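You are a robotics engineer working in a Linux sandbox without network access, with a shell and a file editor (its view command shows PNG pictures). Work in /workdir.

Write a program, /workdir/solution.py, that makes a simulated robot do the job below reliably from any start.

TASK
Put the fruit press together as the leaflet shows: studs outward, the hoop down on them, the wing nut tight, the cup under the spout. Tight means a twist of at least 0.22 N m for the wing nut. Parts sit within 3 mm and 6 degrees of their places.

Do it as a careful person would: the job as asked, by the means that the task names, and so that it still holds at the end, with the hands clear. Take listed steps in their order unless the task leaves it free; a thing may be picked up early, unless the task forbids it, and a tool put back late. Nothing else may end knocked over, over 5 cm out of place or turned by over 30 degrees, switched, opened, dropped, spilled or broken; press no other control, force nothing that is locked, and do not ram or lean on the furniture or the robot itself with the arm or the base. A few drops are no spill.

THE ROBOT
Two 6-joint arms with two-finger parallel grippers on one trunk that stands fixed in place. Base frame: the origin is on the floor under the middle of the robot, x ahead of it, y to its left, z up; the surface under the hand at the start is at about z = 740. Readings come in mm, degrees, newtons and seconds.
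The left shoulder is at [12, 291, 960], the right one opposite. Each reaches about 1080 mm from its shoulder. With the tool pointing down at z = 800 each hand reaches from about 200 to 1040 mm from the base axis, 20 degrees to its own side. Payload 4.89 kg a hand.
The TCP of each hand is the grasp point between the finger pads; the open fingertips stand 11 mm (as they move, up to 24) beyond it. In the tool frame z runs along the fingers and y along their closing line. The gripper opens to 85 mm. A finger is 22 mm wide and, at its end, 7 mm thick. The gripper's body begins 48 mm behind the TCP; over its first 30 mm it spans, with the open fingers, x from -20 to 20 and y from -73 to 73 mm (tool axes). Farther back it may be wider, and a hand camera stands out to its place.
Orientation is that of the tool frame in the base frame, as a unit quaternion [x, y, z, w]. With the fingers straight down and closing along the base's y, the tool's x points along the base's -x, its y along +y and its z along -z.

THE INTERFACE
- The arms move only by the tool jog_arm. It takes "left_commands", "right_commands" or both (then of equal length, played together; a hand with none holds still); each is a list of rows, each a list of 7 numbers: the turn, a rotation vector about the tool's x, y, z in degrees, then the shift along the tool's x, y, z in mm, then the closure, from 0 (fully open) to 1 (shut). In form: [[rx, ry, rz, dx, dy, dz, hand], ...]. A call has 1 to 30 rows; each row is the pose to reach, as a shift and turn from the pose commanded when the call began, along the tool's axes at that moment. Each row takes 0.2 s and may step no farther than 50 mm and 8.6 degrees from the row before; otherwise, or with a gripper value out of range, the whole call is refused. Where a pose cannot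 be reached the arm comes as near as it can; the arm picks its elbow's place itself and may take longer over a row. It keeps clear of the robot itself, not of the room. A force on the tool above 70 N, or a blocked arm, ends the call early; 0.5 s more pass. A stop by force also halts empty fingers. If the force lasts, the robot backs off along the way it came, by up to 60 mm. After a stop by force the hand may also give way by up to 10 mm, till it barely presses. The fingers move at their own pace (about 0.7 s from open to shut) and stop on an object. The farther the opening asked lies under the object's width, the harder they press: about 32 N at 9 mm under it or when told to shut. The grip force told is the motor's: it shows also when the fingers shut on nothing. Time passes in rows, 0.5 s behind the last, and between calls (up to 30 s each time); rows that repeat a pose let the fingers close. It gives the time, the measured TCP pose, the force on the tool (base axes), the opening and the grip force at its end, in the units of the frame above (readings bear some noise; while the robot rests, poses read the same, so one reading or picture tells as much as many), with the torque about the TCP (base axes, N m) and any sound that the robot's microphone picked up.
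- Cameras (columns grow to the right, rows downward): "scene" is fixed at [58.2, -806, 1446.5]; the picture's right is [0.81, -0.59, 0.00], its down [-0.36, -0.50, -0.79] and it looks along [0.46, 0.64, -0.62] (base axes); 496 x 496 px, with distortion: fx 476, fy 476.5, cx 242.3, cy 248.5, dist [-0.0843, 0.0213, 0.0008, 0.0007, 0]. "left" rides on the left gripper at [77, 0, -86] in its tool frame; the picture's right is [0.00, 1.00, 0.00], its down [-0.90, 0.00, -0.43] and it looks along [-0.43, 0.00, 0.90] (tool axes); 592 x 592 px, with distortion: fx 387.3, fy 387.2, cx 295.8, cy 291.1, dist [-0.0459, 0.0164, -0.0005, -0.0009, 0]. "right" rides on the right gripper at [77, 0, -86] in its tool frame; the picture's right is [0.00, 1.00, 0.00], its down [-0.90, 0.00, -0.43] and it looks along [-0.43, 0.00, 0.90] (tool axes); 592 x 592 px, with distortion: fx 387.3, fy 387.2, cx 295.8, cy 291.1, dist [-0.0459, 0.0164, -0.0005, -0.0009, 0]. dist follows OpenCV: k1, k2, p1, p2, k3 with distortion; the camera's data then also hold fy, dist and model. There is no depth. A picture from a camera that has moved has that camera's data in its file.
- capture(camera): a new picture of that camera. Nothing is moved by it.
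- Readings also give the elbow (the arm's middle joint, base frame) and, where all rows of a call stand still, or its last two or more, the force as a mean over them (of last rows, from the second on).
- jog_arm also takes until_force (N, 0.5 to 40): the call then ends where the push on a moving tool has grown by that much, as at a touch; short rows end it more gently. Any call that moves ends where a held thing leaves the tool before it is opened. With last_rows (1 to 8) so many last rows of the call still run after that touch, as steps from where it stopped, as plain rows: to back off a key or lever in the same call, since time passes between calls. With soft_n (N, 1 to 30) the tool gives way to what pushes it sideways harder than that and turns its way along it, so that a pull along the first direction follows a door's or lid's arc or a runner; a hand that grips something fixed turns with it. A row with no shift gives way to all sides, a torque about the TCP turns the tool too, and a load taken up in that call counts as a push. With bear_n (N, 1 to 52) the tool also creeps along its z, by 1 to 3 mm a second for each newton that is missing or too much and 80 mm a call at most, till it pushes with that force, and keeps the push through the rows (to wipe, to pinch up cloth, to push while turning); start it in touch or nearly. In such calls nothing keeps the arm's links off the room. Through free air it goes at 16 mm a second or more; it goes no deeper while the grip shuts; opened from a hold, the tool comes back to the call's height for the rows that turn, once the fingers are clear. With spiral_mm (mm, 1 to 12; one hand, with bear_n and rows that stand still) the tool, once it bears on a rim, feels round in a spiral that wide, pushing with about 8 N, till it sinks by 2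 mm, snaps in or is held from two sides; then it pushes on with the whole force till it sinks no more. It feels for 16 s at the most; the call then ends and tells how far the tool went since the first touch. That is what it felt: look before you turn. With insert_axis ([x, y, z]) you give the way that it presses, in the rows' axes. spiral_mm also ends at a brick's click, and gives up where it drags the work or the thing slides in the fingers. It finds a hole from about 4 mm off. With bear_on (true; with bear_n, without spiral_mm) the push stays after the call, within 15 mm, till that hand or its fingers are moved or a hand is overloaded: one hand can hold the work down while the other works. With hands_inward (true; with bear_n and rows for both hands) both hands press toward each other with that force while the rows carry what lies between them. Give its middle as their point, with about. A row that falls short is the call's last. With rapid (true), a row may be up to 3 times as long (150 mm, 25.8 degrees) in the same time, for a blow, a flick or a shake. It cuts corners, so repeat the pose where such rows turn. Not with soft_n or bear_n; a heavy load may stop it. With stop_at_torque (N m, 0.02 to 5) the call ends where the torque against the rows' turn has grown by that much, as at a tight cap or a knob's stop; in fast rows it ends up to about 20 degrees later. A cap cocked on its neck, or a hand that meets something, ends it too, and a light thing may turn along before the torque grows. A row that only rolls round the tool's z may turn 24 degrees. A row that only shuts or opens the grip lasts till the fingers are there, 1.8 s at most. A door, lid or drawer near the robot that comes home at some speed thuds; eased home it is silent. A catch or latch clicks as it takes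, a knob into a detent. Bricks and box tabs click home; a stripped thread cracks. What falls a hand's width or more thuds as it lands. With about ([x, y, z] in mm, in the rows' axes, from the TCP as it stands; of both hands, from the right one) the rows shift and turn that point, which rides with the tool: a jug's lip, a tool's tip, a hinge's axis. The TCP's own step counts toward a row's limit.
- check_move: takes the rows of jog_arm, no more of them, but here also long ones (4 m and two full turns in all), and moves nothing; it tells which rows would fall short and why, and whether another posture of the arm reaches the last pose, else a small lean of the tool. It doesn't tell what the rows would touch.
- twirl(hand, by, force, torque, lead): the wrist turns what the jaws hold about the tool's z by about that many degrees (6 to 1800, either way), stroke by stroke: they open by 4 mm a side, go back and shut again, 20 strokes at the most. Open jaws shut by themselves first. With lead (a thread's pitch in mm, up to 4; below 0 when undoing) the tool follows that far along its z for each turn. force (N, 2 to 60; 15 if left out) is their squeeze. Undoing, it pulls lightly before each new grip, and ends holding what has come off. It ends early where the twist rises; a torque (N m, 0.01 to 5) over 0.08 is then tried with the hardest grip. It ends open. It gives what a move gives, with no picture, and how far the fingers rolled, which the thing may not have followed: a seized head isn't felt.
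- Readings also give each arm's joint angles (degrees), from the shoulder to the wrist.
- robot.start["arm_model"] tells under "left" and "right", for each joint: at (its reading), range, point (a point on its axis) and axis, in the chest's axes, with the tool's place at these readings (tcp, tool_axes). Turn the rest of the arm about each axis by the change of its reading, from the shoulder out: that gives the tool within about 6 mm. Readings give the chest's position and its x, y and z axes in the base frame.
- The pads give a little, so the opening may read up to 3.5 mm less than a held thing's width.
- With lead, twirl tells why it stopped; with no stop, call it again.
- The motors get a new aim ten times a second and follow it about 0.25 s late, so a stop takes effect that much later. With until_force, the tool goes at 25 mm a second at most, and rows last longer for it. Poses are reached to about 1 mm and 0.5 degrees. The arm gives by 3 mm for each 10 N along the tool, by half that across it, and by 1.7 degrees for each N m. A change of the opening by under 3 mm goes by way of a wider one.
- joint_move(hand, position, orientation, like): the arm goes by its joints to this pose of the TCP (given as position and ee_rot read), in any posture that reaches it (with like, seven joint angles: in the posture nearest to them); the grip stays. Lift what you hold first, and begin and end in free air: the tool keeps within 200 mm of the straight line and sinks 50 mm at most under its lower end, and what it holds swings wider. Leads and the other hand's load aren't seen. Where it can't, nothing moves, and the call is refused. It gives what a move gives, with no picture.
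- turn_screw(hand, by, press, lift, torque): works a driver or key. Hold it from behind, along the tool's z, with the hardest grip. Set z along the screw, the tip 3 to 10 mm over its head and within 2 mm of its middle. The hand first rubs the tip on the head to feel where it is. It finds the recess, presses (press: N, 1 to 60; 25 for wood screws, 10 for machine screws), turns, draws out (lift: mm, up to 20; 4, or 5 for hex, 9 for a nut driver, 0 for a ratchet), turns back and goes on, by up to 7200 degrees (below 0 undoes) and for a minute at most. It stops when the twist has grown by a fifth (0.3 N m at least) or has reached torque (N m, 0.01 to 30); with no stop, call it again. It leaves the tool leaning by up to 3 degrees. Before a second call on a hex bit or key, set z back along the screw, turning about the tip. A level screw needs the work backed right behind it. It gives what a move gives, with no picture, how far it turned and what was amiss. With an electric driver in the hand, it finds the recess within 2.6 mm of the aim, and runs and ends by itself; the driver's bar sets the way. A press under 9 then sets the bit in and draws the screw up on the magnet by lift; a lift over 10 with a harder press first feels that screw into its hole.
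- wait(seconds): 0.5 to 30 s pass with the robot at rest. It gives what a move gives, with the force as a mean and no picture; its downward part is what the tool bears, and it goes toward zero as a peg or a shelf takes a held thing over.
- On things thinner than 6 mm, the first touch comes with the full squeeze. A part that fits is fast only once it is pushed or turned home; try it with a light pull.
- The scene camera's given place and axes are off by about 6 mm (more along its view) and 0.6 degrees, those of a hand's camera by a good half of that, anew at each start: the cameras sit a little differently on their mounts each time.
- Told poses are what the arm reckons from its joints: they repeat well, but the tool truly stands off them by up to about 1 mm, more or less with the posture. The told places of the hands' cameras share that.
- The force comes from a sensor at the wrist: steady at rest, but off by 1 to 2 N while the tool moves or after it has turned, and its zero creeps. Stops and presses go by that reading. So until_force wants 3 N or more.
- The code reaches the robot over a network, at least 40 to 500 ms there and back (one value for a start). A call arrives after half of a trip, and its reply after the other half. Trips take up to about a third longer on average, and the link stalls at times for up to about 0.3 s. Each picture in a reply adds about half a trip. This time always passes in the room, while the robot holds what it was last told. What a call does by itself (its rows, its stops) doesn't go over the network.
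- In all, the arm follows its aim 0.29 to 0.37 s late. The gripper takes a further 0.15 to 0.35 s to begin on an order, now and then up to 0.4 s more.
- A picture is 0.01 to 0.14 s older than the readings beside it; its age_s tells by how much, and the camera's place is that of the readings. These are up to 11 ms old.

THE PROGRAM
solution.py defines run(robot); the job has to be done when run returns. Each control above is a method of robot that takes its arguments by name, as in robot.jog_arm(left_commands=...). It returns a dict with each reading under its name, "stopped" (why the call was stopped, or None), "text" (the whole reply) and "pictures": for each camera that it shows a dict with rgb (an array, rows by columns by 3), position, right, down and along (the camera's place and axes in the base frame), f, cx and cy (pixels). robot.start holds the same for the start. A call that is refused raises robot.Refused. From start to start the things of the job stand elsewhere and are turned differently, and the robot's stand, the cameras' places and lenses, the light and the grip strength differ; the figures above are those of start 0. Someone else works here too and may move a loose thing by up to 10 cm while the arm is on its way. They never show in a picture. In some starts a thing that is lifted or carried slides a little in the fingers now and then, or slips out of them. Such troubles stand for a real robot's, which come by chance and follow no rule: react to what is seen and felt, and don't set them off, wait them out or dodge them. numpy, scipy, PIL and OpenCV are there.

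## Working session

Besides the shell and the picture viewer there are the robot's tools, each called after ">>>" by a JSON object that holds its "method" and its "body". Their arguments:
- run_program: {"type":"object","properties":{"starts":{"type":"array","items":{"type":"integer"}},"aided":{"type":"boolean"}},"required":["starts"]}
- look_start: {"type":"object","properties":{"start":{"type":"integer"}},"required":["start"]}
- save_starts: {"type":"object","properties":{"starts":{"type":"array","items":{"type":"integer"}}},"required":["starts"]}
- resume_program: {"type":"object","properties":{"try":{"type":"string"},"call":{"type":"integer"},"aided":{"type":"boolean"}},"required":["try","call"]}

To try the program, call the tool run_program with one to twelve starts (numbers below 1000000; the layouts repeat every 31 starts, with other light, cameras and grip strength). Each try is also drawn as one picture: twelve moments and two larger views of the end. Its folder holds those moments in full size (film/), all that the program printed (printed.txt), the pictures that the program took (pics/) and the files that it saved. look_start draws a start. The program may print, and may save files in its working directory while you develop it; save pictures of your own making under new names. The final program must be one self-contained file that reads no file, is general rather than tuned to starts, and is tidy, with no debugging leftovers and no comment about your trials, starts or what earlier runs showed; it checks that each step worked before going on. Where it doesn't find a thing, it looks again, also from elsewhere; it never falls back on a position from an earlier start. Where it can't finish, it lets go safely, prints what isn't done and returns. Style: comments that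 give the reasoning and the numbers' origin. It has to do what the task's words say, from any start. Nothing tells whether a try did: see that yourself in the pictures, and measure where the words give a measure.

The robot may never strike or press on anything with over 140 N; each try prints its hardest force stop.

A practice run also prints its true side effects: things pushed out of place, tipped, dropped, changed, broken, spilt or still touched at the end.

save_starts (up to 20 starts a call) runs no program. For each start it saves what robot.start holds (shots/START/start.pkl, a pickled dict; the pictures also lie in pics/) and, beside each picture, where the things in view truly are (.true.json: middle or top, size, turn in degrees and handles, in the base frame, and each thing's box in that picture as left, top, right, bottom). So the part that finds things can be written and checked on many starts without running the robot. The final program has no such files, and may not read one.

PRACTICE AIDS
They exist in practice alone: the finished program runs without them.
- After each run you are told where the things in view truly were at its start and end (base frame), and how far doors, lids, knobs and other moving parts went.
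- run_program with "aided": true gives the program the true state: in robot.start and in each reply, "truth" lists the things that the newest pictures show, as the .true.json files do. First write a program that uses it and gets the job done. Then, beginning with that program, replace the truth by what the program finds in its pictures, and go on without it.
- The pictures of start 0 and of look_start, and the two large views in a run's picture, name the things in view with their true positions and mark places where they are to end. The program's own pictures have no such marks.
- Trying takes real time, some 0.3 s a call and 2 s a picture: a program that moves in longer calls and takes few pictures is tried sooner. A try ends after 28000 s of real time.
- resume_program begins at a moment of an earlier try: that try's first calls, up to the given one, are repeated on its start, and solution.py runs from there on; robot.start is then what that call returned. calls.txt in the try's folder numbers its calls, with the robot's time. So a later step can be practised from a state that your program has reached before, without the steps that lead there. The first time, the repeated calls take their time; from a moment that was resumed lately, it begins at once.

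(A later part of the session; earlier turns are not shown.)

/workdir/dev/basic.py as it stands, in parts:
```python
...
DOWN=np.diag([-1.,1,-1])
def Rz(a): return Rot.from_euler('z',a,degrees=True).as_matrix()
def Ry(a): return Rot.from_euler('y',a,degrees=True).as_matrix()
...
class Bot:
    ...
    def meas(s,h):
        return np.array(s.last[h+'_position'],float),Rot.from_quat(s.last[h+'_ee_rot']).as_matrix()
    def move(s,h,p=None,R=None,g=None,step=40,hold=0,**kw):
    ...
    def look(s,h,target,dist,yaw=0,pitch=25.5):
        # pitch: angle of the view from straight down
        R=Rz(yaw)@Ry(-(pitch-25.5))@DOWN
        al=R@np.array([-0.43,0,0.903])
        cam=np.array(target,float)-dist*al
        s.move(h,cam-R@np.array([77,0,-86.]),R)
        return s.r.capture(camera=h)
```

View /workdir/tmp/a.png

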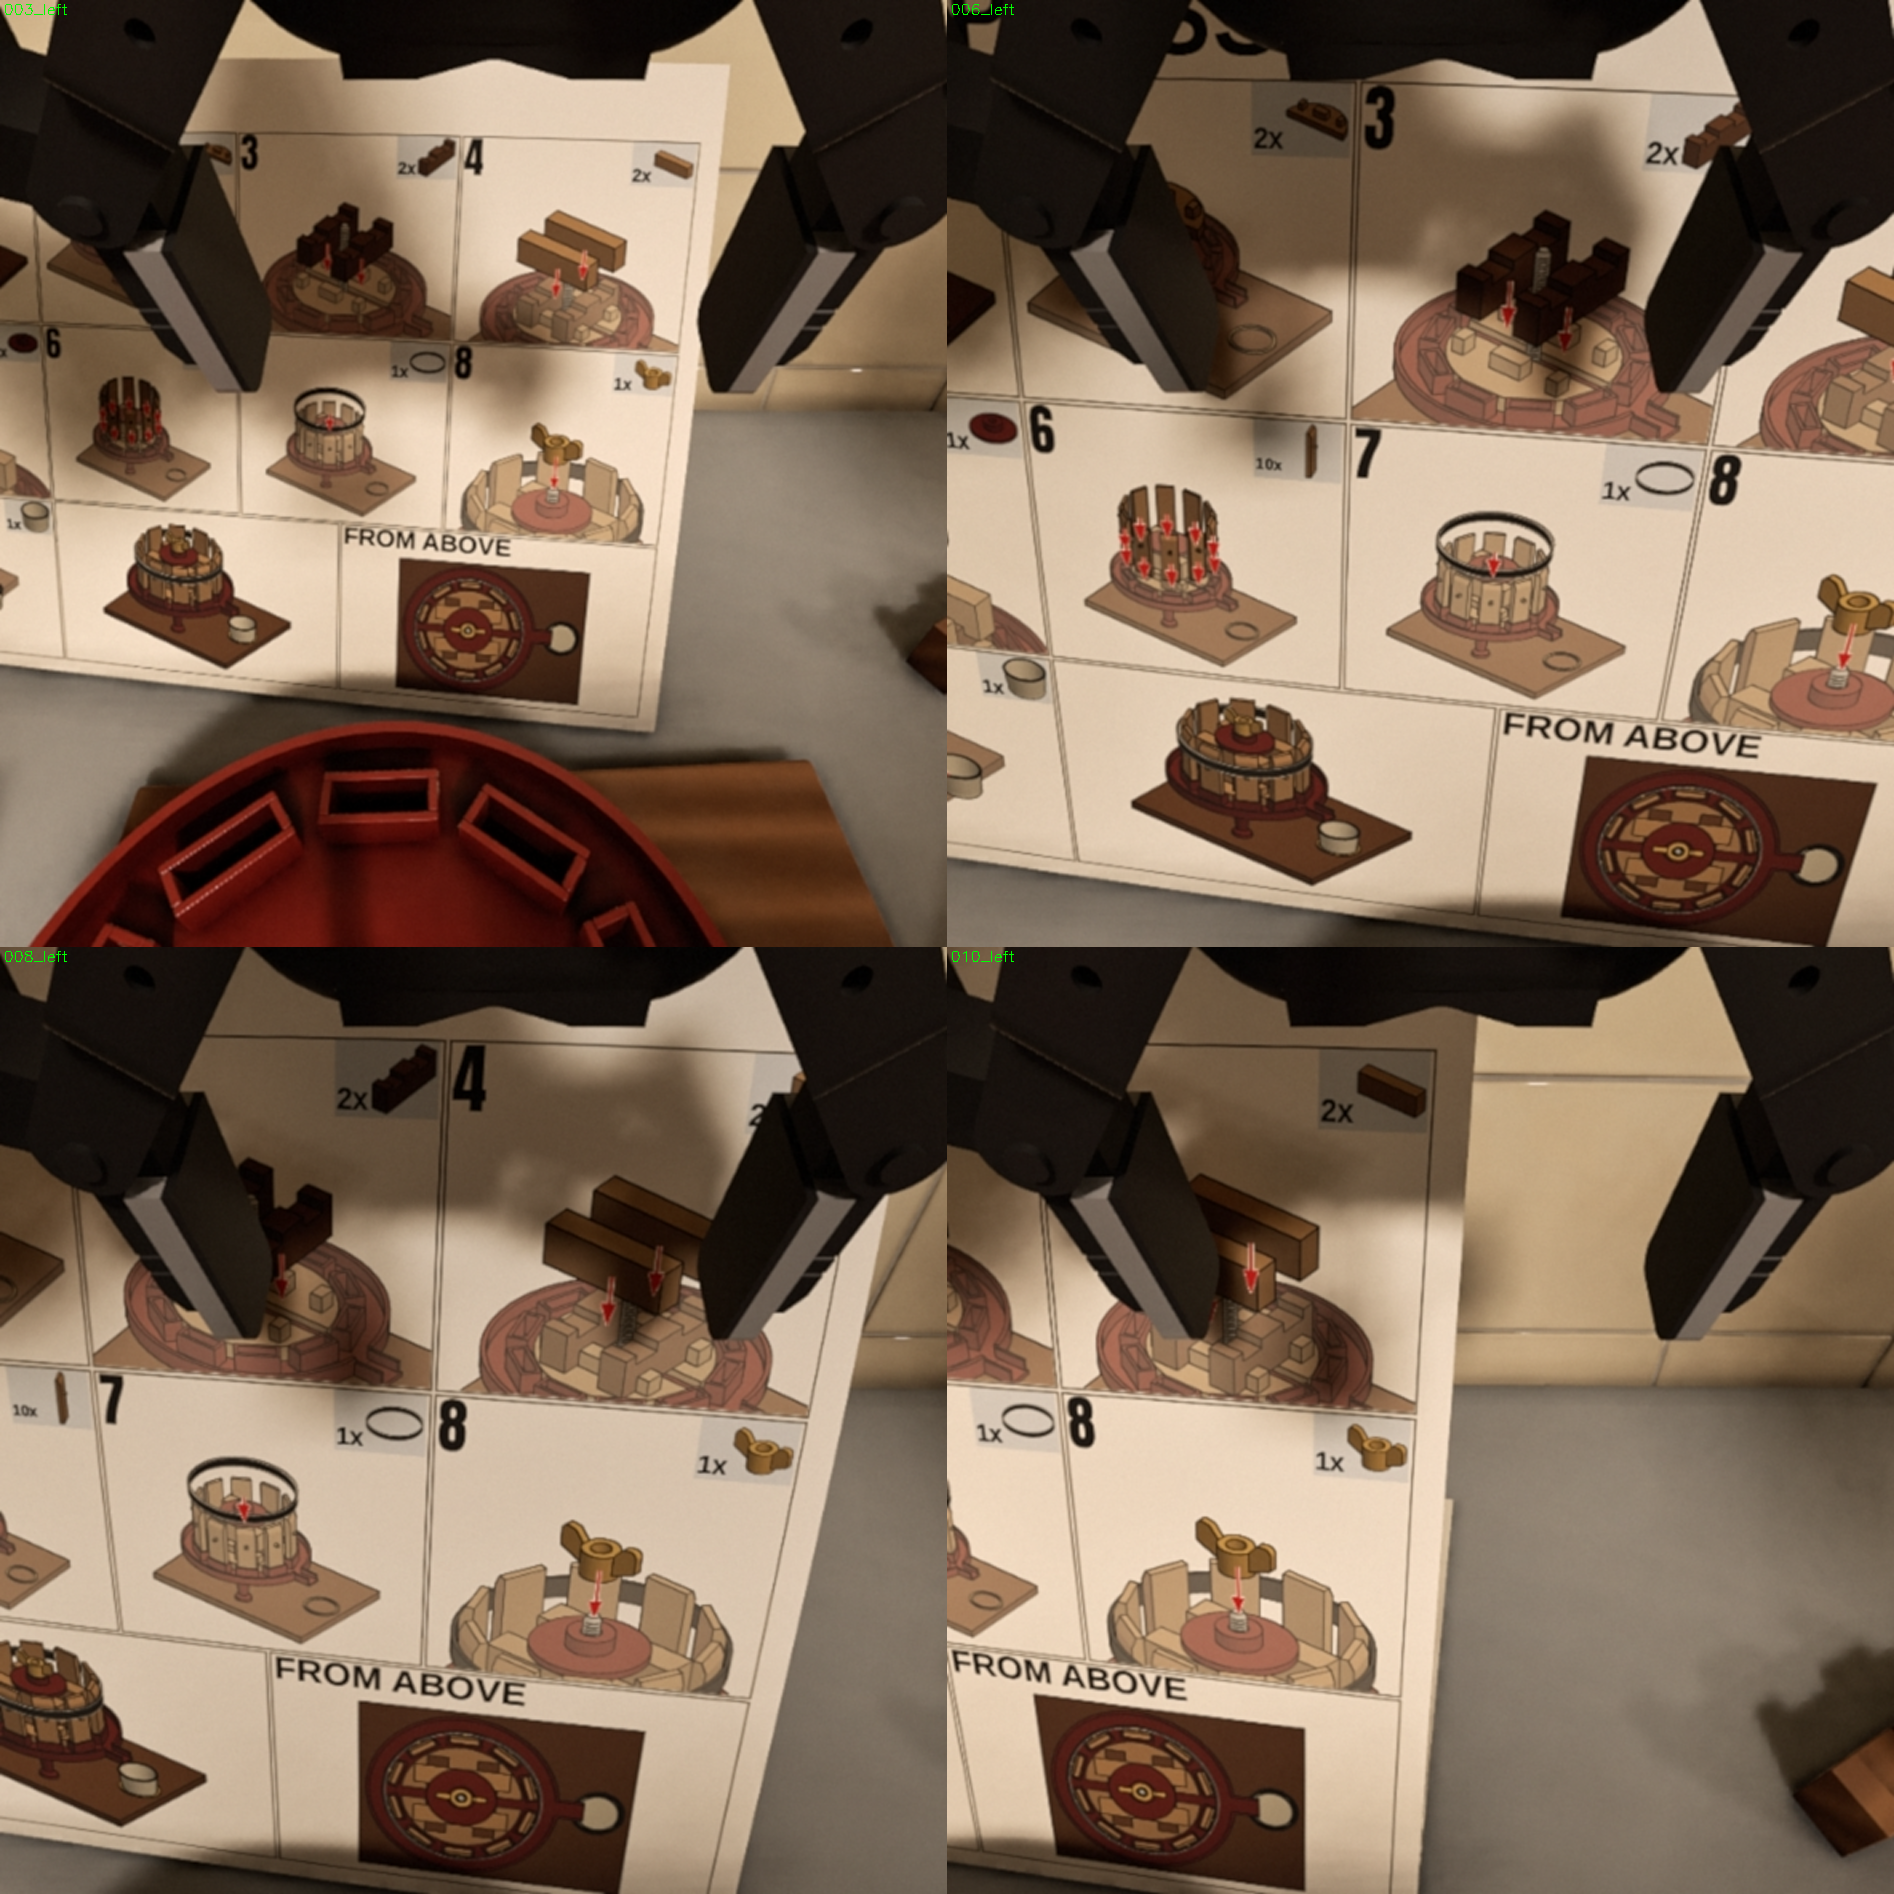

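View /workdir/tmp/b.png

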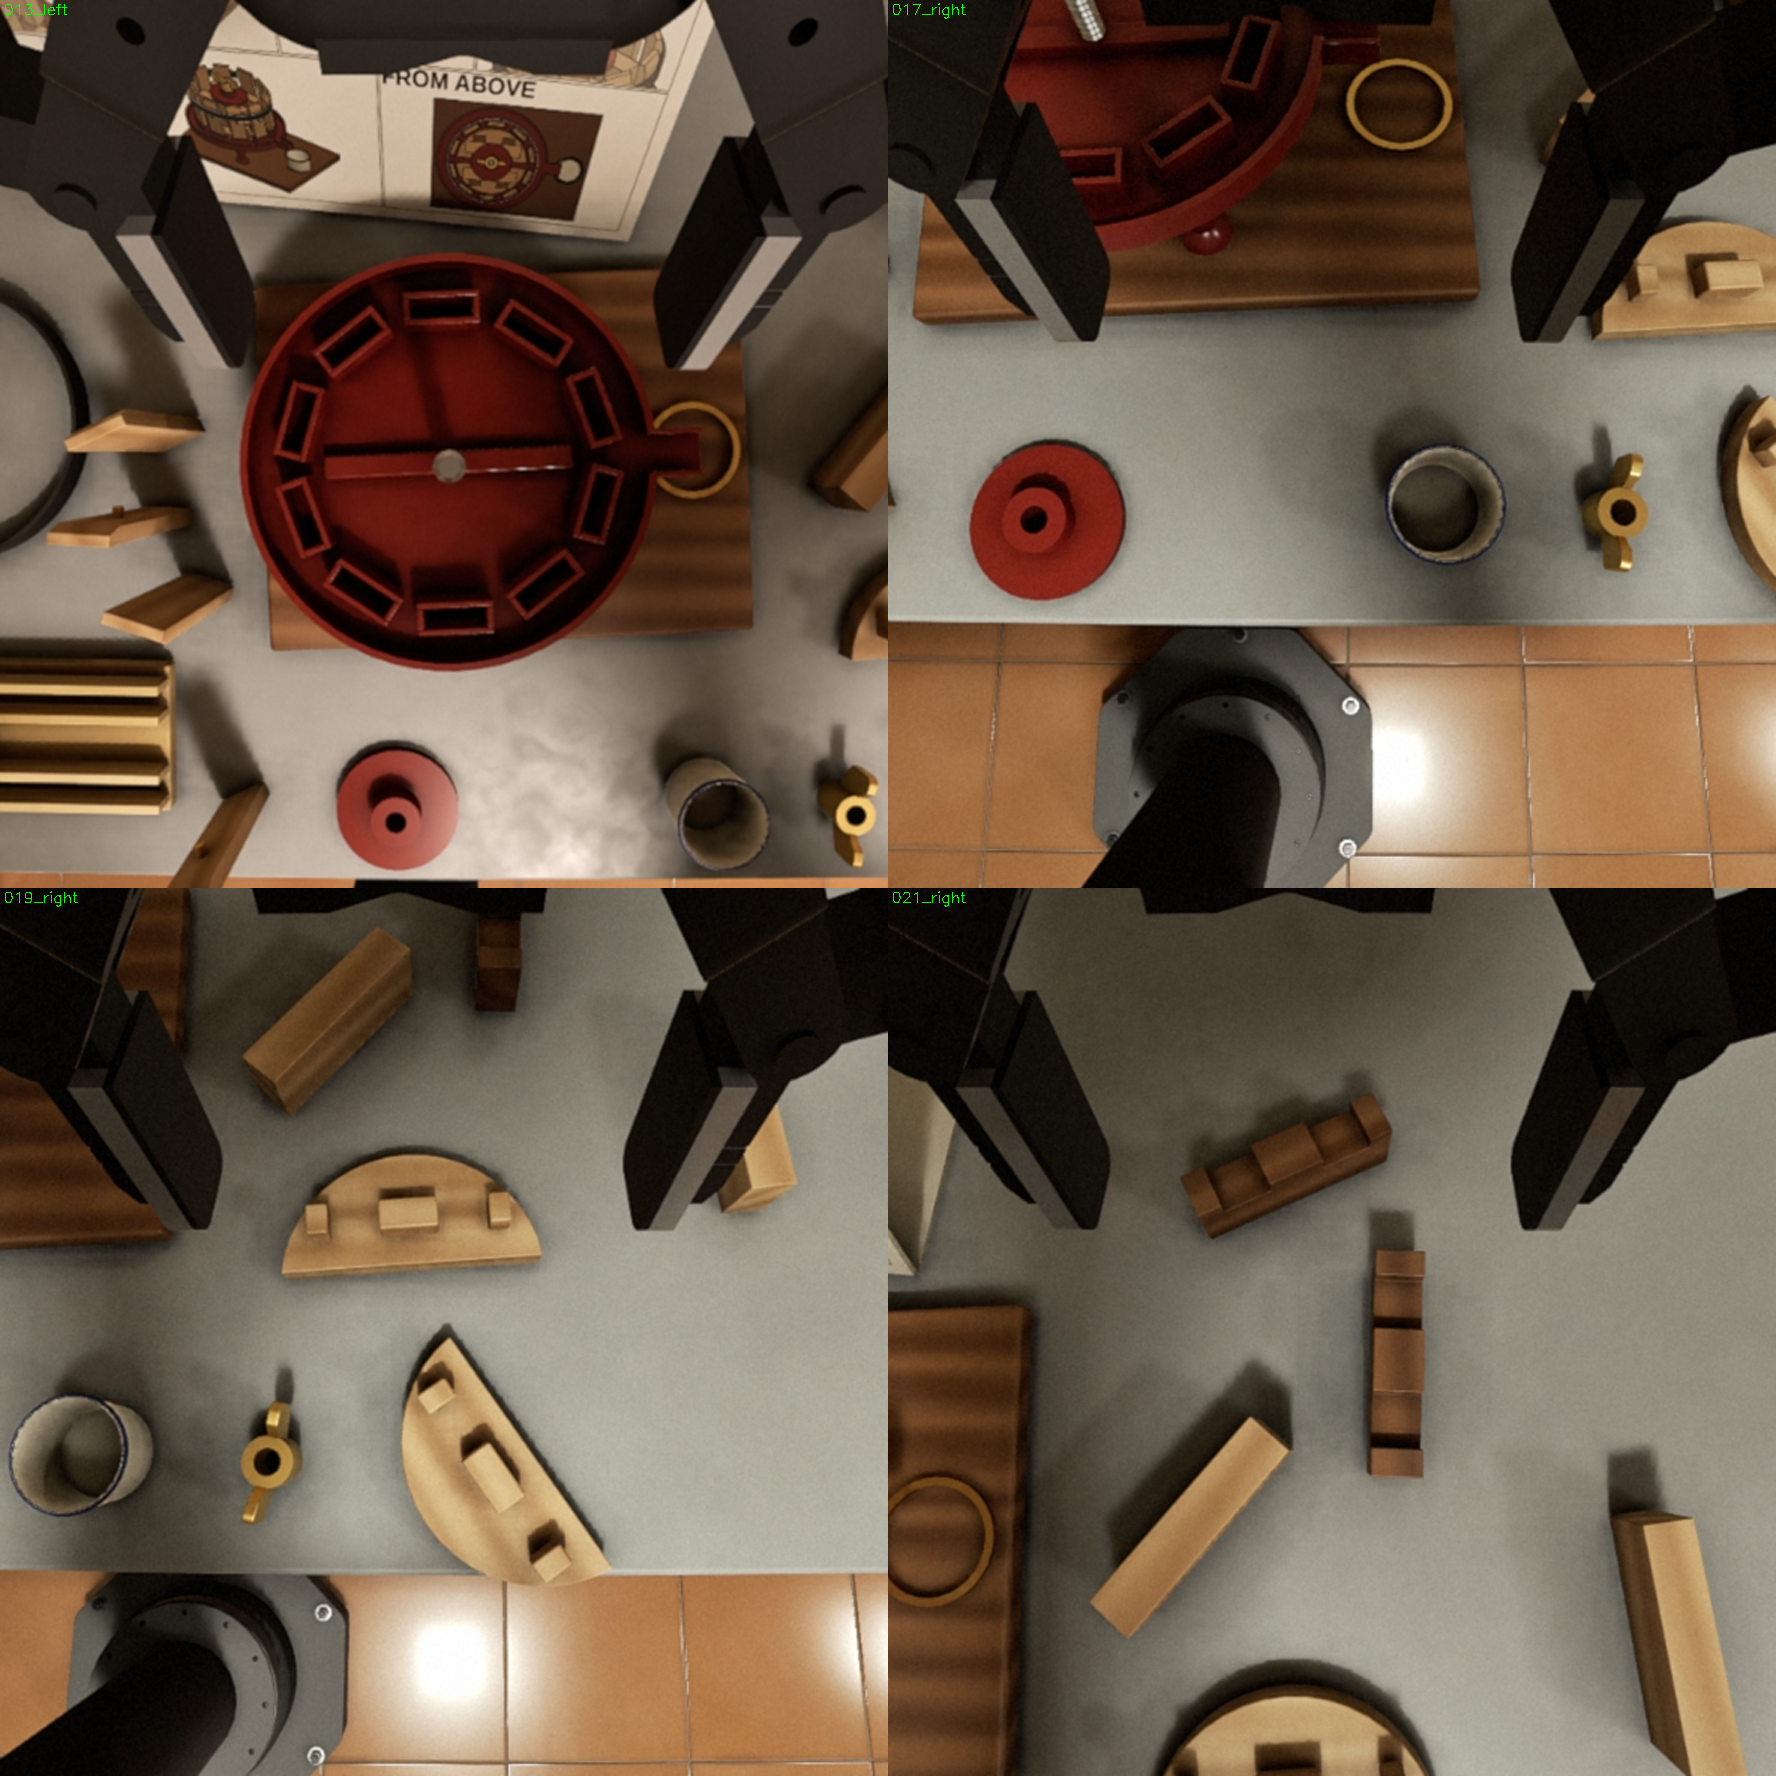

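>>> {"method": "save_starts", "body": {"starts": [31,37,38,47,68,59,90,1029]}}

```text
shots/31: start.pkl, pics/000_scene.true.json, pics/000_right.true.json, pics/000_left.true.json
shots/37: start.pkl, pics/000_scene.true.json, pics/000_right.true.json, pics/000_left.true.json
shots/38: start.pkl, pics/000_scene.true.json, pics/000_right.true.json, pics/000_left.true.json
shots/47: start.pkl, pics/000_scene.true.json, pics/000_right.true.json, pics/000_left.true.json
shots/68: start.pkl, pics/000_scene.true.json, pics/000_right.true.json, pics/000_left.true.json
shots/59: start.pkl, pics/000_scene.true.json, pics/000_right.true.json, pics/000_left.true.json
shots/90: start.pkl, pics/000_scene.true.json, pics/000_right.true.json, pics/000_left.true.json
shots/1029: start.pkl, pics/000_scene.true.json, pics/000_right.true.json, pics/000_left.true.json
```

```bash
cd /workdir; cat > tmp/t.py <<'E'
import pickle,json,numpy as np,cv2
for s in [0,31,6,37,68,1029,7,38,16,47,28,59,90]:
    d=pickle.load(open(f'shots/{s}/start.pkl','rb'))
    t=json.load(open(f'shots/{s}/pics/000_scene.true.json'))['things']
    L=d['pictures']['left']
    print(s,d['left_position'],d['pictures']['scene']['position'],L['f'],L['cx'],L['cy'],L['dist'])
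    print('    ',[(x['name'][:5],*[int(c) for c in x['centre']],int(x['yaw']))+((x['tilt'],) if x['tilt'] else ()) for x in t[:3]])
E
python3 tmp/t.py
```

```text
0 [552.9, 92.0, 1000.8] [  58.2 -806.  1446.5] 387.3 295.8 291.1 [-0.0459  0.0164 -0.0005 -0.0009  0.    ]
     [('press', 593, -76, 825, -87), ('baske', 357, 451, 789, -99), ('baske', 471, 326, 789, 106)]
31 [552.4, 92.9, 1058.6] [ 210.1 -221.5 1893.6] 387.3 295.8 291.1 [-0.0459  0.0164 -0.0005 -0.0009  0.    ]
     [('press', 593, -76, 825, -87), ('baske', 357, 451, 789, -99), ('baske', 471, 326, 789, 106)]
6 [641.6, 270.5, 1001.8] [ 535.8 -950.8 1549.5] 387.3 295.8 291.1 [-0.0459  0.0164 -0.0005 -0.0009  0.    ]
     [('press', 911, -102, 825, -91), ('baske', 805, 375, 789, -29), ('baske', 979, 154, 789, -168)]
37 [529.7, 181.8, 1026.9] [ 438.  -862.  2095.1] 387.3 295.8 291.1 [-0.0459  0.0164 -0.0005 -0.0009  0.    ]
     [('press', 911, -102, 825, -91), ('baske', 805, 375, 789, -29), ('baske', 979, 154, 789, -168)]
68 [641.0, 214.0, 1014.8] [  387.6 -1481.2  2066. ] 387.3 295.8 291.1 [-0.0459  0.0164 -0.0005 -0.0009  0.    ]
     [('press', 911, -102, 825, -91), ('baske', 805, 375, 789, -29), ('baske', 979, 154, 789, -168)]
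1029 [581.6, 185.1, 1031.1] [  517.5 -1299.4  1663.3] 387.3 295.8 291.1 [-0.0459  0.0164 -0.0005 -0.0009  0.    ]
     [('press', 911, -102, 825, -91), ('baske', 805, 375, 789, -29), ('baske', 979, 154, 789, -168)]
7 [626.9, 362.9, 1050.8] [ 302.5 -379.2 1809.6] 387.3 295.8 291.1 [-0.0459  0.0164 -0.0005 -0.0009  0.    ]
     [('press', 770, 144, 825, -90), ('baske', 542, 504, 789, -65), ('baske', 736, 442, 752, 83, 103)]
38 [576.6, 388.8, 1022.1] [ 163.   914.2 2019.5] 387.3 295.8 291.1 [-0.0459  0.0164 -0.0005 -0.0009  0.    ]
     [('press', 770, 144, 825, -90), ('baske', 542, 504, 789, -65), ('baske', 736, 442, 752, 83, 103)]
16 [668.1, 416.9, 1017.5] [ 402.7 -584.8 2074.5] 387.3 295.8 291.1 [-0.0459  0.0164 -0.0005 -0.0009  0.    ]
     [('press', 861, 155, 825, -89), ('baske', 814, 500, 789, -133), ('baske', 711, 679, 789, -161)]
47 [510.6, 232.4, 1086.3] [ 425.3  891.  1651.9] 387.3 295.8 291.1 [-0.0459  0.0164 -0.0005 -0.0009  0.    ]
     [('press', 861, 155, 825, -89), ('baske', 814, 500, 789, -133), ('baske', 711, 679, 789, -161)]
28 [574.1, 152.2, 1070.5] [ 425.5  234.9 1922.9] 387.3 295.8 291.1 [-0.0459  0.0164 -0.0005 -0.0009  0.    ]
     [('press', 790, -61, 825, -88), ('baske', 752, 375, 752, 122, 90), ('baske', 733, 384, 756, 126, 90)]
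59 [659.8, 167.9, 998.6] [ 294.3 -253.4 1894.5] 387.3 295.8 291.1 [-0.0459  0.0164 -0.0005 -0.0009  0.    ]
     [('press', 790, -61, 825, -88), ('baske', 752, 375, 752, 122, 90), ('baske', 733, 384, 756, 126, 90)]
90 [550.8, 107.4, 997.3] [ 252.1 -826.5 1492.6] 387.3 295.8 291.1 [-0.0459  0.0164 -0.0005 -0.0009  0.    ]
     [('press', 790, -61, 825, -88), ('baske', 752, 375, 752, 122, 90), ('baske', 733, 384, 756, 126, 90)]
```

```bash
cd /workdir; cat > dev/e2.py <<'E'
def run(robot):
    b=Bot(robot); t0=time.time()
    log=[]
    def shot(tag,h):
        r=robot.capture(camera=h); log.append(dict(tag=tag,h=h,pic=r['pictures'][h],pose=b.meas(h),w=b.last[h+'_width'],keys=list(r)))
    def view(tag,h,t,dist,yaw,pitch):
        R=Rz(yaw)@Ry(-(pitch-25.5))@DOWN
        cam=np.array(t,float)-dist*(R@np.array([-0.30,0,0.954]) if 0 else R@np.array([-0.33,0,0.944]))
        p=cam-R@np.array([77,0,-86.])
        b.move(h,p,R); shot(tag,h)
    b.move('right',[500,-450,1100])
    b.move('left',[553,92,1050])
    for y,z in((110,900),(110,830)):
        b.look('left',[840+(z-880)*.7,y,z],220,0,45)
    for yaw,pitch,d in((-100,25,300),(-50,35,300),(0,8,280),(0,45,300),(50,25,260),(110,30,300),(60,55,330),(0,70,330)):
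        view('press','left',[591,-38,800],d,yaw,pitch)
    b.move('left',[500,0,1020],DOWN)
    for yaw,pitch in((-90,25),(0,10),(0,50),(90,35)):
        view('plate','left',[362,-8,750],240,yaw,pitch)
    b.move('left',[400,50,1000],DOWN)
    for yaw,pitch in((-150,30),(-90,40),(-60,50),(0,10),(20,55),(110,40)):
        view('stave','left',[369,95,800],210,yaw,pitch)
    b.move('left',[500,250,1000],DOWN)
    for yaw,pitch in((-90,25),(0,10),(0,45),(90,35)):
        view('hoop','left',[614,289,750],290,yaw,pitch)
    b.move('left',[500,250,1000],DOWN)
    for yaw,pitch in((-90,25),(0,10),(0,45),(90,45)):
        view('rack','left',[410,260,750],320,yaw,pitch)
    b.move('left',[500,450,1050],DOWN)
    for g in (0,.3,.5,.7,.9,1):
        b.move('left',g=g,hold=3); shot('fing','left')
    for tag,t in (('board',[499,-365,754]),('notched',[684,-416,757]),('plain',[557,-544,757]),('cup',[370,-209,757]),('nut',[368,-291,755])):
        b.move('right',[t[0],t[1],950],DOWN)
        for yaw,pitch in((-130,35),(-70,55),(0,8),(0,55),(90,35)):
            view(tag,'right',t,200 if tag in('board','notched','plain') else 180,yaw,pitch)
    b.move('right',[550,-300,1000],DOWN)
    for yaw,pitch in((0,10),(0,55),(50,65),(90,60),(110,30)):
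        view('spout','right',[597,-180,780],230,yaw,pitch)
    b.move('right',[450,-600,950],DOWN)
    print('REAL',time.time()-t0)
    b.move('right',[450,-600,800])
    for d in ([0,0,0],[0,0,0],[.3,0,0],[.3,0,0],[.3,0,0],[0,.5,0],[0,-.5,0],[0,0,-1],[0,0,1],[2,0,0],[-2,0,0],[0,0,-10],[0,0,10]):
        b.move('right',b.p['right']+d)
    for g in (0,.5,.75,1):
        b.move('right',[450,-600,775],g=g,hold=4); shot('fing','right')
        r=b.move('right',[450,-600,745],step=2,until_force=4)
        print(r['text'])
        b.p['right']=b.meas('right')[0]
        b.move('right')
        b.move('right',b.p['right']+[0,0,10])
        b.p['right']=b.meas('right')[0]
    print(robot.check_move(right_commands=[[0,0,0,-600,0,0,0]]))
    b.move('right',[450,-600,900])
    pickle.dump(log,open('log.pkl','wb'))
    print('REAL',time.time()-t0,log[0]['keys'])
E
cat dev/basic.py dev/e2.py > solution.py
```

```text
(no output)
```

>>> {"method": "run_program", "body": {"starts": [0]}}

```text
start 0: the program ran to its end; ended at 258 s after 178 calls; force stops 3, the hardest at 94 N; side effects: none; picture: runs/006_start0/film.png
truly, at the start (base frame, mm): press base middle [593.0, -76.0, 825.0], turned -87.0 degrees; basket stave middle [357.0, 451.0, 789.0], turned -99.0 degrees; basket stave middle [471.0, 326.0, 789.0], turned 106.0 degrees; basket stave middle [505.0, 118.0, 789.0], turned -107.0 degrees; basket stave middle [610.0, 137.0, 789.0], turned 114.0 degrees; basket stave middle [369.0, 95.0, 789.0], turned 117.0 degrees; basket stave middle [412.0, 271.0, 799.0], turned 82.0 degrees; basket stave middle [418.0, 476.0, 789.0], turned -116.0 degrees; basket stave middle [550.0, 458.0, 789.0], turned 70.0 degrees; basket stave middle [558.0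, 143.0, 789.0], turned 87.0 degrees; basket stave middle [492.0, 382.0, 789.0], turned 85.0 degrees; iron hoop middle [614.0, 289.0, 748.0], turned -91.0 degrees; half round board middle [356.0, -401.0, 754.0], turned 35.0 degrees; notched block middle [790.0, -361.0, 757.0], turned 26.0 degrees; plain block middle [609.0, -321.0, 757.0], turned -130.0 degrees; half round board middle [499.0, -365.0, 754.0], turned -86.0 degrees
truly, at the end (base frame, mm): press base middle [593.0, -76.0, 825.0], turned -87.0 degrees; basket stave middle [357.0, 451.0, 789.0], turned -99.0 degrees; basket stave middle [471.0, 326.0, 789.0], turned 106.0 degrees; basket stave middle [610.0, 137.0, 789.0], turned 114.0 degrees; basket stave middle [369.0, 95.0, 789.0], turned 117.0 degrees; basket stave middle [412.0, 271.0, 799.0], turned 82.0 degrees; basket stave middle [418.0, 476.0, 789.0], turned -116.0 degrees; basket stave middle [550.0, 458.0, 789.0], turned 70.0 degrees; basket stave middle [558.0, 143.0, 789.0], turned 87.0 degrees; basket stave middle [492.0, 382.0, 789.0], turned 85.0 degrees; iron hoop middle [614.0, 289.0, 748.0], turned -91.0 degrees; half round board middle [355.0, -403.0, 754.0], turned 34.0 degrees; notched block middle [790.0, -361.0, 757.0], turned 26.0 degrees; plain block middle [609.0, -321.0, 757.0], turned -130.0 degrees; half round board middle [499.0, -365.0, 754.0], turned -86.0 degrees; notched block middle [684.0, -416.0, 757.0], turned -92.0 degrees
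9.8, 0.0, 160.1, 229.7, 107.4, 37.9]
right_elbow: [329.9, -390.0, 1287.0]
right joints allow a turn about the tool's z of: [130.0, -210.0]
chest position: [0.2, 0.0, 959.9]
chest axes: [[1.0, 0.0, 0.0], [0.0, 1.0, 0.0], [0.0, 0.0, 1.0]]
stops so far: 3, the hardest at 94 N
stopped in row 3 (right hand): the force on the tool changed by as much as was asked; the commanded pose now lies on the row's line, as far along as the tool got
right -> [ 394.1 -329.5  767.5] err [ 0.   0.2 -0.3] [  4.97 -34.44  36.45] None 250.1 [] [0.1, -1.0, 1.7] 20.7
right -> [ 394.1 -329.5  777.5] err [  0.    0.2 -10.3] [  4.97 -34.43  36.56] None 251.1 [] [0.0, -1.0, 1.4] 20.7
right -> [ 450. -600.  775.] err [-55.5 271.5  -8.7] [  4.97 -34.43  36.56] None 252.9 [] [0.2, 0.1, -0.2] 0.0
right -> [ 450. -600.  745.] err [-55.4 271.4  21. ] [  4.97 -34.44  36.45] stopped in row 3 (right hand): the force on the tool changed by as much as was asked; the commanded pose now lies on the row's line, as far along as the tool got 254.3 [] [0.6, 0.1, 0.1] 0.0
clock: 254.3
left_position: [500.1, 450.3, 1049.9]
left_ee_rot: [0.001, 1.0, -0.001, 0.001]
left_wrist_force: [0.2, -0.5, -0.3]
left_wrist_torque: [0.07, 0.02, 0.01]
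left_width: 0.0
left_grip_force: 25.9
left_joint angles: [-21.7, -8.5, 0.0, 111.6, 103.3, 89.8, -21.8]
left_elbow: [5.0, 389.9, 1380.1]
right_position: [394.6, -328.6, 766.0]
right_ee_rot: [0.308, 0.905, -0.042, 0.291]
right_wrist_force: [0.6, 0.1, 0.1]
right_wrist_torque: [0.0, 0.05, -0.03]
right_width: 0.0
right_grip_force: 25.1
right_joint angles: [5.1, 40.3, 0.0, 159.9, 230.1, 107.4, 38.1]
right_elbow: [333.0, -388.9, 1284.1]
right joints allow a turn about the tool's z of: [130.0, -210.0]
chest position: [0.2, 0.0, 959.9]
chest axes: [[1.0, 0.0, 0.0], [0.0, 1.0, 0.0], [0.0, 0.0, 1.0]]
stops so far: 3, the hardest at 94 N
stopped in row 3 (right hand): the force on the tool changed by as much as was asked; the commanded pose now lies on the row's line, as far along as the tool got
right -> [ 394.6 -328.6  766. ] err [-0.1  0.1  0. ] [  4.97 -34.44  36.45] None 255.4 [] [0.5, -0.1, 0.1] 0.0
right -> [ 394.6 -328.6  776. ] err [ -0.1   0.1 -10. ] [  4.97 -34.44  36.45] None 256.4 [] [0.2, 0.4, 0.2] 0.0
{'stopped': None, 'text': 'every row is in reach', 'every row is in reach': '', 'pictures': {}}
right -> [ 450. -600.  900.] err [ -55.5  271.5 -134. ] [  4.97 -34.44  36.45] None 257.6 [] [0.2, 0.2, 0.5] 0.0
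REAL 353.7674708366394 ['stopped', 'text', 'taken', 'pictures']
```

```bash
cd /workdir; D=$(ls -d runs/*_start0 | tail -1); echo $D; grep -n REAL $D/printed.txt; sed -n '/^REAL/,$p' $D/printed.txt | grep -v -e '^left' -e '^chest' -e elbow -e 'joint angles' | cut -c1-400
```

```text
runs/006_start0
79:REAL 305.6953384876251
200:REAL 353.7674708366394 ['stopped', 'text', 'taken', 'pictures']
REAL 305.6953384876251
right -> [ 450. -600.  800.] err [-25.4 317.  -38.9] [  1.42 -35.16  36.46] stopped in row 4 (right hand): the force on the tool passed its limit at 70 N (the readings are from after the stop); the commanded pose is now the measured one 221.1 [] [-0.1, -0.2, 6.9] 86.0
right -> [ 450. -600.  800.] err [-25.5 316.7 -38.7] [  1.42 -35.18  36.24] None 222.2 [] [2.6, -1.0, 4.9] 85.7
right -> [ 450. -600.  800.] err [-25.5 316.7 -38.8] [  1.42 -35.18  36.24] None 223.2 [] [3.0, -0.7, 5.0] 85.7
right -> [ 450.3 -600.   800. ] err [-25.8 316.7 -38.8] [  1.42 -35.18  36.24] None 224.3 [] [3.0, -1.2, 5.3] 85.7
right -> [ 450.6 -600.   800. ] err [-26.1 316.7 -38.8] [  1.42 -35.18  36.24] None 225.3 [] [2.6, -1.0, 5.2] 85.7
right -> [ 450.9 -600.   800. ] err [-25.8 316.3 -38.5] [  1.42 -35.18  36.24] None 226.4 [] [1.6, -0.4, 5.0] 85.7
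right -> [ 450.9 -599.5  800. ] err [-25.7 315.7 -38.5] [  1.42 -35.18  36.24] None 227.4 [] [1.7, -0.6, 4.7] 85.7
right -> [ 450.9 -600.   800. ] err [-25.7 316.3 -38.5] [  1.42 -35.18  36.24] None 228.5 [] [2.1, -0.9, 5.1] 85.7
right -> [ 450.9 -600.   799. ] err [-25.5 315.5 -38. ] [  1.54 -35.06  36.36] None 229.5 [] [1.1, -1.0, 5.9] 86.0
right -> [ 450.9 -600.   800. ] err [-25.6 315.6 -38.6] [  1.3  -35.18  36.24] None 230.6 [] [2.4, -0.7, 4.6] 85.7
right -> [ 452.9 -600.   800. ] err [-27.1 314.8 -37.7] [  1.42 -35.18  36.24] None 231.7 [] [1.7, -1.0, 4.1] 85.1
right -> [ 450.9 -600.   800. ] err [-25.4 315.  -37.8] [  1.54 -35.29  36.23] None 232.8 [] [3.1, -2.5, 5.5] 85.1
right -> [ 450.9 -600.   790. ] err [-25.2 311.5 -31.7] [  3.2  -34.68  36.34] None 233.8 [] [-8.4, -4.8, 23.2] 86.8
right -> [ 450.9 -600.   800. ] err [-25.3 315.4 -38.3] [  1.78 -35.29  36.12] None 234.9 [] [3.3, -2.4, 6.5] 85.1
right -> [ 450. -600.  775.] err [-23.3 308.8 -19.4] [  4.97 -34.21  36.58] None 236.7 [] [-25.4, -4.2, 48.3] 85.7
right -> [ 450. -600.  745.] err [-20.  308.5  10.7] [  5.68 -34.21  36.46] stopped in row 3 (right hand): the force on the tool changed by as much as was asked; the commanded pose now lies on the row's line, as far along as the tool got 238.3 [] [2.1, 1.7, 3.6] 85.7
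clock: 238.3
right_position: [430.0, -291.5, 755.7]
right_ee_rot: [0.308, 0.905, -0.048, 0.289]
right_wrist_force: [2.1, 1.7, 3.6]
right_wrist_torque: [-0.15, 0.05, 0.0]
right_width: 85.7
right_grip_force: 0.1
right joints allow a turn about the tool's z of: [130.0, -220.0]
stops so far: 3, the hardest at 94 N
stopped in row 3 (right hand): the force on the tool changed by as much as was asked; the commanded pose now lies on the row's line, as far along as the tool got
right -> [ 430.  -291.5  755.7] err [-1.3 -0.5  0.6] [  5.09 -34.47  36.6 ] None 239.4 [] [1.8, 1.0, 3.5] 85.7
right -> [ 430.  -291.5  765.7] err [-6.5  1.7 -2.4] [  4.97 -34.58  36.59] None 240.4 [] [0.5, 0.2, -0.1] 85.1
right -> [ 450. -600.  775.] err [-55.5 269.   -9.2] [  5.45 -33.98  36.7 ] None 242.3 [] [-6.5, 0.7, 11.7] 44.0
right -> [ 450. -600.  745.] err [-55.4 269.2  21.2] [  5.68 -34.08  36.69] stopped in row 3 (right hand): the force on the tool changed by as much as was asked; the commanded pose now lies on the row's line, as far along as the tool got 243.8 [] [-0.1, 0.5, 2.7] 42.8
clock: 243.8
right_position: [394.6, -330.8, 766.2]
right_ee_rot: [0.31, 0.905, -0.048, 0.288]
right_wrist_force: [-0.1, 0.5, 2.7]
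right_wrist_torque: [-0.03, -0.05, 0.04]
right_width: 42.8
right_grip_force: 0.1
right joints allow a turn about the tool's z of: [130.0, -210.0]
stops so far: 3, the hardest at 94 N
stopped in row 3 (right hand): the force on the tool changed by as much as was asked; the commanded pose now lies on the row's line, as far along as the tool got
right -> [ 394.6 -330.8  766.2] err [0.3 1.  0.5] [  4.97 -34.44  36.45] None 244.8 [] [-0.7, 0.2, 3.5] 42.8
right -> [ 394.6 -330.8  776.2] err [ 0.3  1.  -9.5] [  4.97 -34.43  36.56] None 245.9 [] [-0.5, 0.5, 3.4] 42.8
right -> [ 450. -600.  775.] err [-56.4 270.2  -7.7] [  5.33 -34.35  36.6 ] None 247.6 [] [-4.8, -1.9, 8.2] 21.6
right -> [ 450. -600.  745.] err [-55.9 270.5  22.5] [  5.09 -34.32  36.57] stopped in row 3 (right hand): the force on the tool changed by as much as was asked; the commanded pose now lies on the row's line, as far along as the tool got 249.0 [] [-0.5, -0.3, 1.8] 21.3
clock: 249.0
right_position: [394.1, -329.5, 767.5]
right_ee_rot: [0.309, 0.905, -0.043, 0.29]
right_wrist_force: [-0.5, -0.3, 1.8]
right_wrist_torque: [-0.08, 0.02, -0.04]
right_width: 21.3
right_grip_force: 0.4
right joints allow a turn about the tool's z of: [130.0, -210.0]
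stops so far: 3, the hardest at 94 N
stopped in row 3 (right hand): the force on the tool changed by as much as was asked; the commanded pose now lies on the row's line, as far along as the tool got
right -> [ 394.1 -329.5  767.5] err [ 0.   0.2 -0.3] [  4.97 -34.44  36.45] None 250.1 [] [0.1, -1.0, 1.7] 20.7
right -> [ 394.1 -329.5  777.5] err [  0.    0.2 -10.3] [  4.97 -34.43  36.56] None 251.1 [] [0.0, -1.0, 1.4] 20.7
right -> [ 450. -600.  775.] err [-55.5 271.5  -8.7] [  4.97 -34.43  36.56] None 252.9 [] [0.2, 0.1, -0.2] 0.0
right -> [ 450. -600.  745.] err [-55.4 271.4  21. ] [  4.97 -34.44  36.45] stopped in row 3 (right hand): the force on the tool changed by as much as was asked; the commanded pose now lies on the row's line, as far along as the tool got 254.3 [] [0.6, 0.1, 0.1] 0.0
clock: 254.3
right_position: [394.6, -328.6, 766.0]
right_ee_rot: [0.308, 0.905, -0.042, 0.291]
right_wrist_force: [0.6, 0.1, 0.1]
right_wrist_torque: [0.0, 0.05, -0.03]
right_width: 0.0
right_grip_force: 25.1
right joints allow a turn about the tool's z of: [130.0, -210.0]
stops so far: 3, the hardest at 94 N
stopped in row 3 (right hand): the force on the tool changed by as much as was asked; the commanded pose now lies on the row's line, as far along as the tool got
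right -> [ 394.6 -328.6  766. ] err [-0.1  0.1  0. ] [  4.97 -34.44  36.45] None 255.4 [] [0.5, -0.1, 0.1] 0.0
right -> [ 394.6 -328.6  776. ] err [ -0.1   0.1 -10. ] [  4.97 -34.44  36.45] None 256.4 [] [0.2, 0.4, 0.2] 0.0
{'stopped': None, 'text': 'every row is in reach', 'every row is in reach': '', 'pictures': {}}
right -> [ 450. -600.  900.] err [ -55.5  271.5 -134. ] [  4.97 -34.44  36.45] None 257.6 [] [0.2, 0.2, 0.5] 0.0
REAL 353.7674708366394 ['stopped', 'text', 'taken', 'pictures']
```

```bash
cd /workdir; D=runs/006_start0; head -79 $D/printed.txt | cut -c1-250 | sed 's/\[\] .*//' | awk 'NR<6 || /stopped/ || NR>66'; python3 - <<'E'
import pickle,cv2,numpy as np
L=pickle.load(open('runs/006_start0/log.pkl','rb'))
ims=[]
for i,l in enumerate(L):
    im=cv2.resize(l['pic']['rgb'][::-1,::-1,::-1],(200,200),interpolation=cv2.INTER_AREA); cv2.putText(im,f"{i} {l['tag']}",(2,14),0,.5,(0,255,0)); ims.append(im)
while len(ims)%9: ims.append(im*0)
cv2.imwrite('tmp/a.png',np.vstack([np.hstack(ims[i:i+9]) for i in range(0,len(ims),9)]))
E
```

```text
right -> [ 500. -450. 1100.] err [0.  0.8 0.2] [-0.11 -0.23  0.  ] None 1.6 
left -> [ 553.   92. 1050.] err [-0.5  0.  -0.2] [0.11 0.   0.  ] None 2.9 
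left -> [ 799.8  110.  1000.3] err [0.2  0.5  0.38] [ 0.11  0.39 -0.02] None 5.1 
left -> [750.8 110.  930.3] err [0.2  0.3  0.68] [ 0.09  0.16 -0.13] None 6.8 
left -> [594.5 -18.  997.4] err [0.58 0.13 0.62] [-0.04 -0.09 -0.35] None 10.5 
right -> [ 365.7 -293.7  840.7] err [ 23.95  82.99 -89.37] [-19.73  18.66   4.55] None 193.8 
right -> [ 359.1 -266.6  836.7] err [ 37.89  90.06 -77.51] [-21.31  -7.6   17.31] None 196.4 
right -> [ 410.  -291.   829.7] err [-14.02 112.5  -72.54] [ -9.84 -59.26  72.35] stopped in row 3 (right hand): the force on the tool passed its limit at 71 N (the readings are from after the stop); the commanded pose is now the measured one 197.9 [
right -> [ 342.  -291.   836.7] err [ 54.11 122.8  -79.51] [ 27.39 -28.61  62.04] stopped in row 4 (right hand): the force on the tool passed its limit at 94 N (the readings are from after the stop); the commanded pose is now the measured one 199.4 [
right -> [ 368.  -287.5  840.7] err [ 37.3   94.39 -71.37] [40.2  -7.02 61.67] None 202.9 
right -> [ 550. -300. 1000.] err [-176.   -34.6  -36.7] [ -7.14 -29.53  67.54] None 206.4 
right -> [ 633.1 -180.   906.1] err [ -91.   -199.5    43.64] [-24.57 -29.5   63.01] None 208.3 
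right -> [ 533.4 -180.   894.7] err [ -14.29 -111.3    13.24] [ 26.97 -29.47  62.34] None 210.6 
right -> [ 543.9 -243.2  881.9] err [-69.84 -84.36  -4.48] [ 57.16 -24.22  40.64] None 213.1 
right -> [ 597.  -253.4  888.7] err [-122.3   -86.94   -5.88] [ 80.54 -17.69  60.48] None 214.8 
right -> [ 600.1 -188.6  910.8] err [ -82.54 -157.16   24.9 ] [43.47 -5.71 92.58] None 216.8 
right -> [ 450. -600.  950.] err [ -83.7  339.7 -102.9] [  0.71 -35.76  35.87] None 219.5 
REAL 305.6953384876251
```

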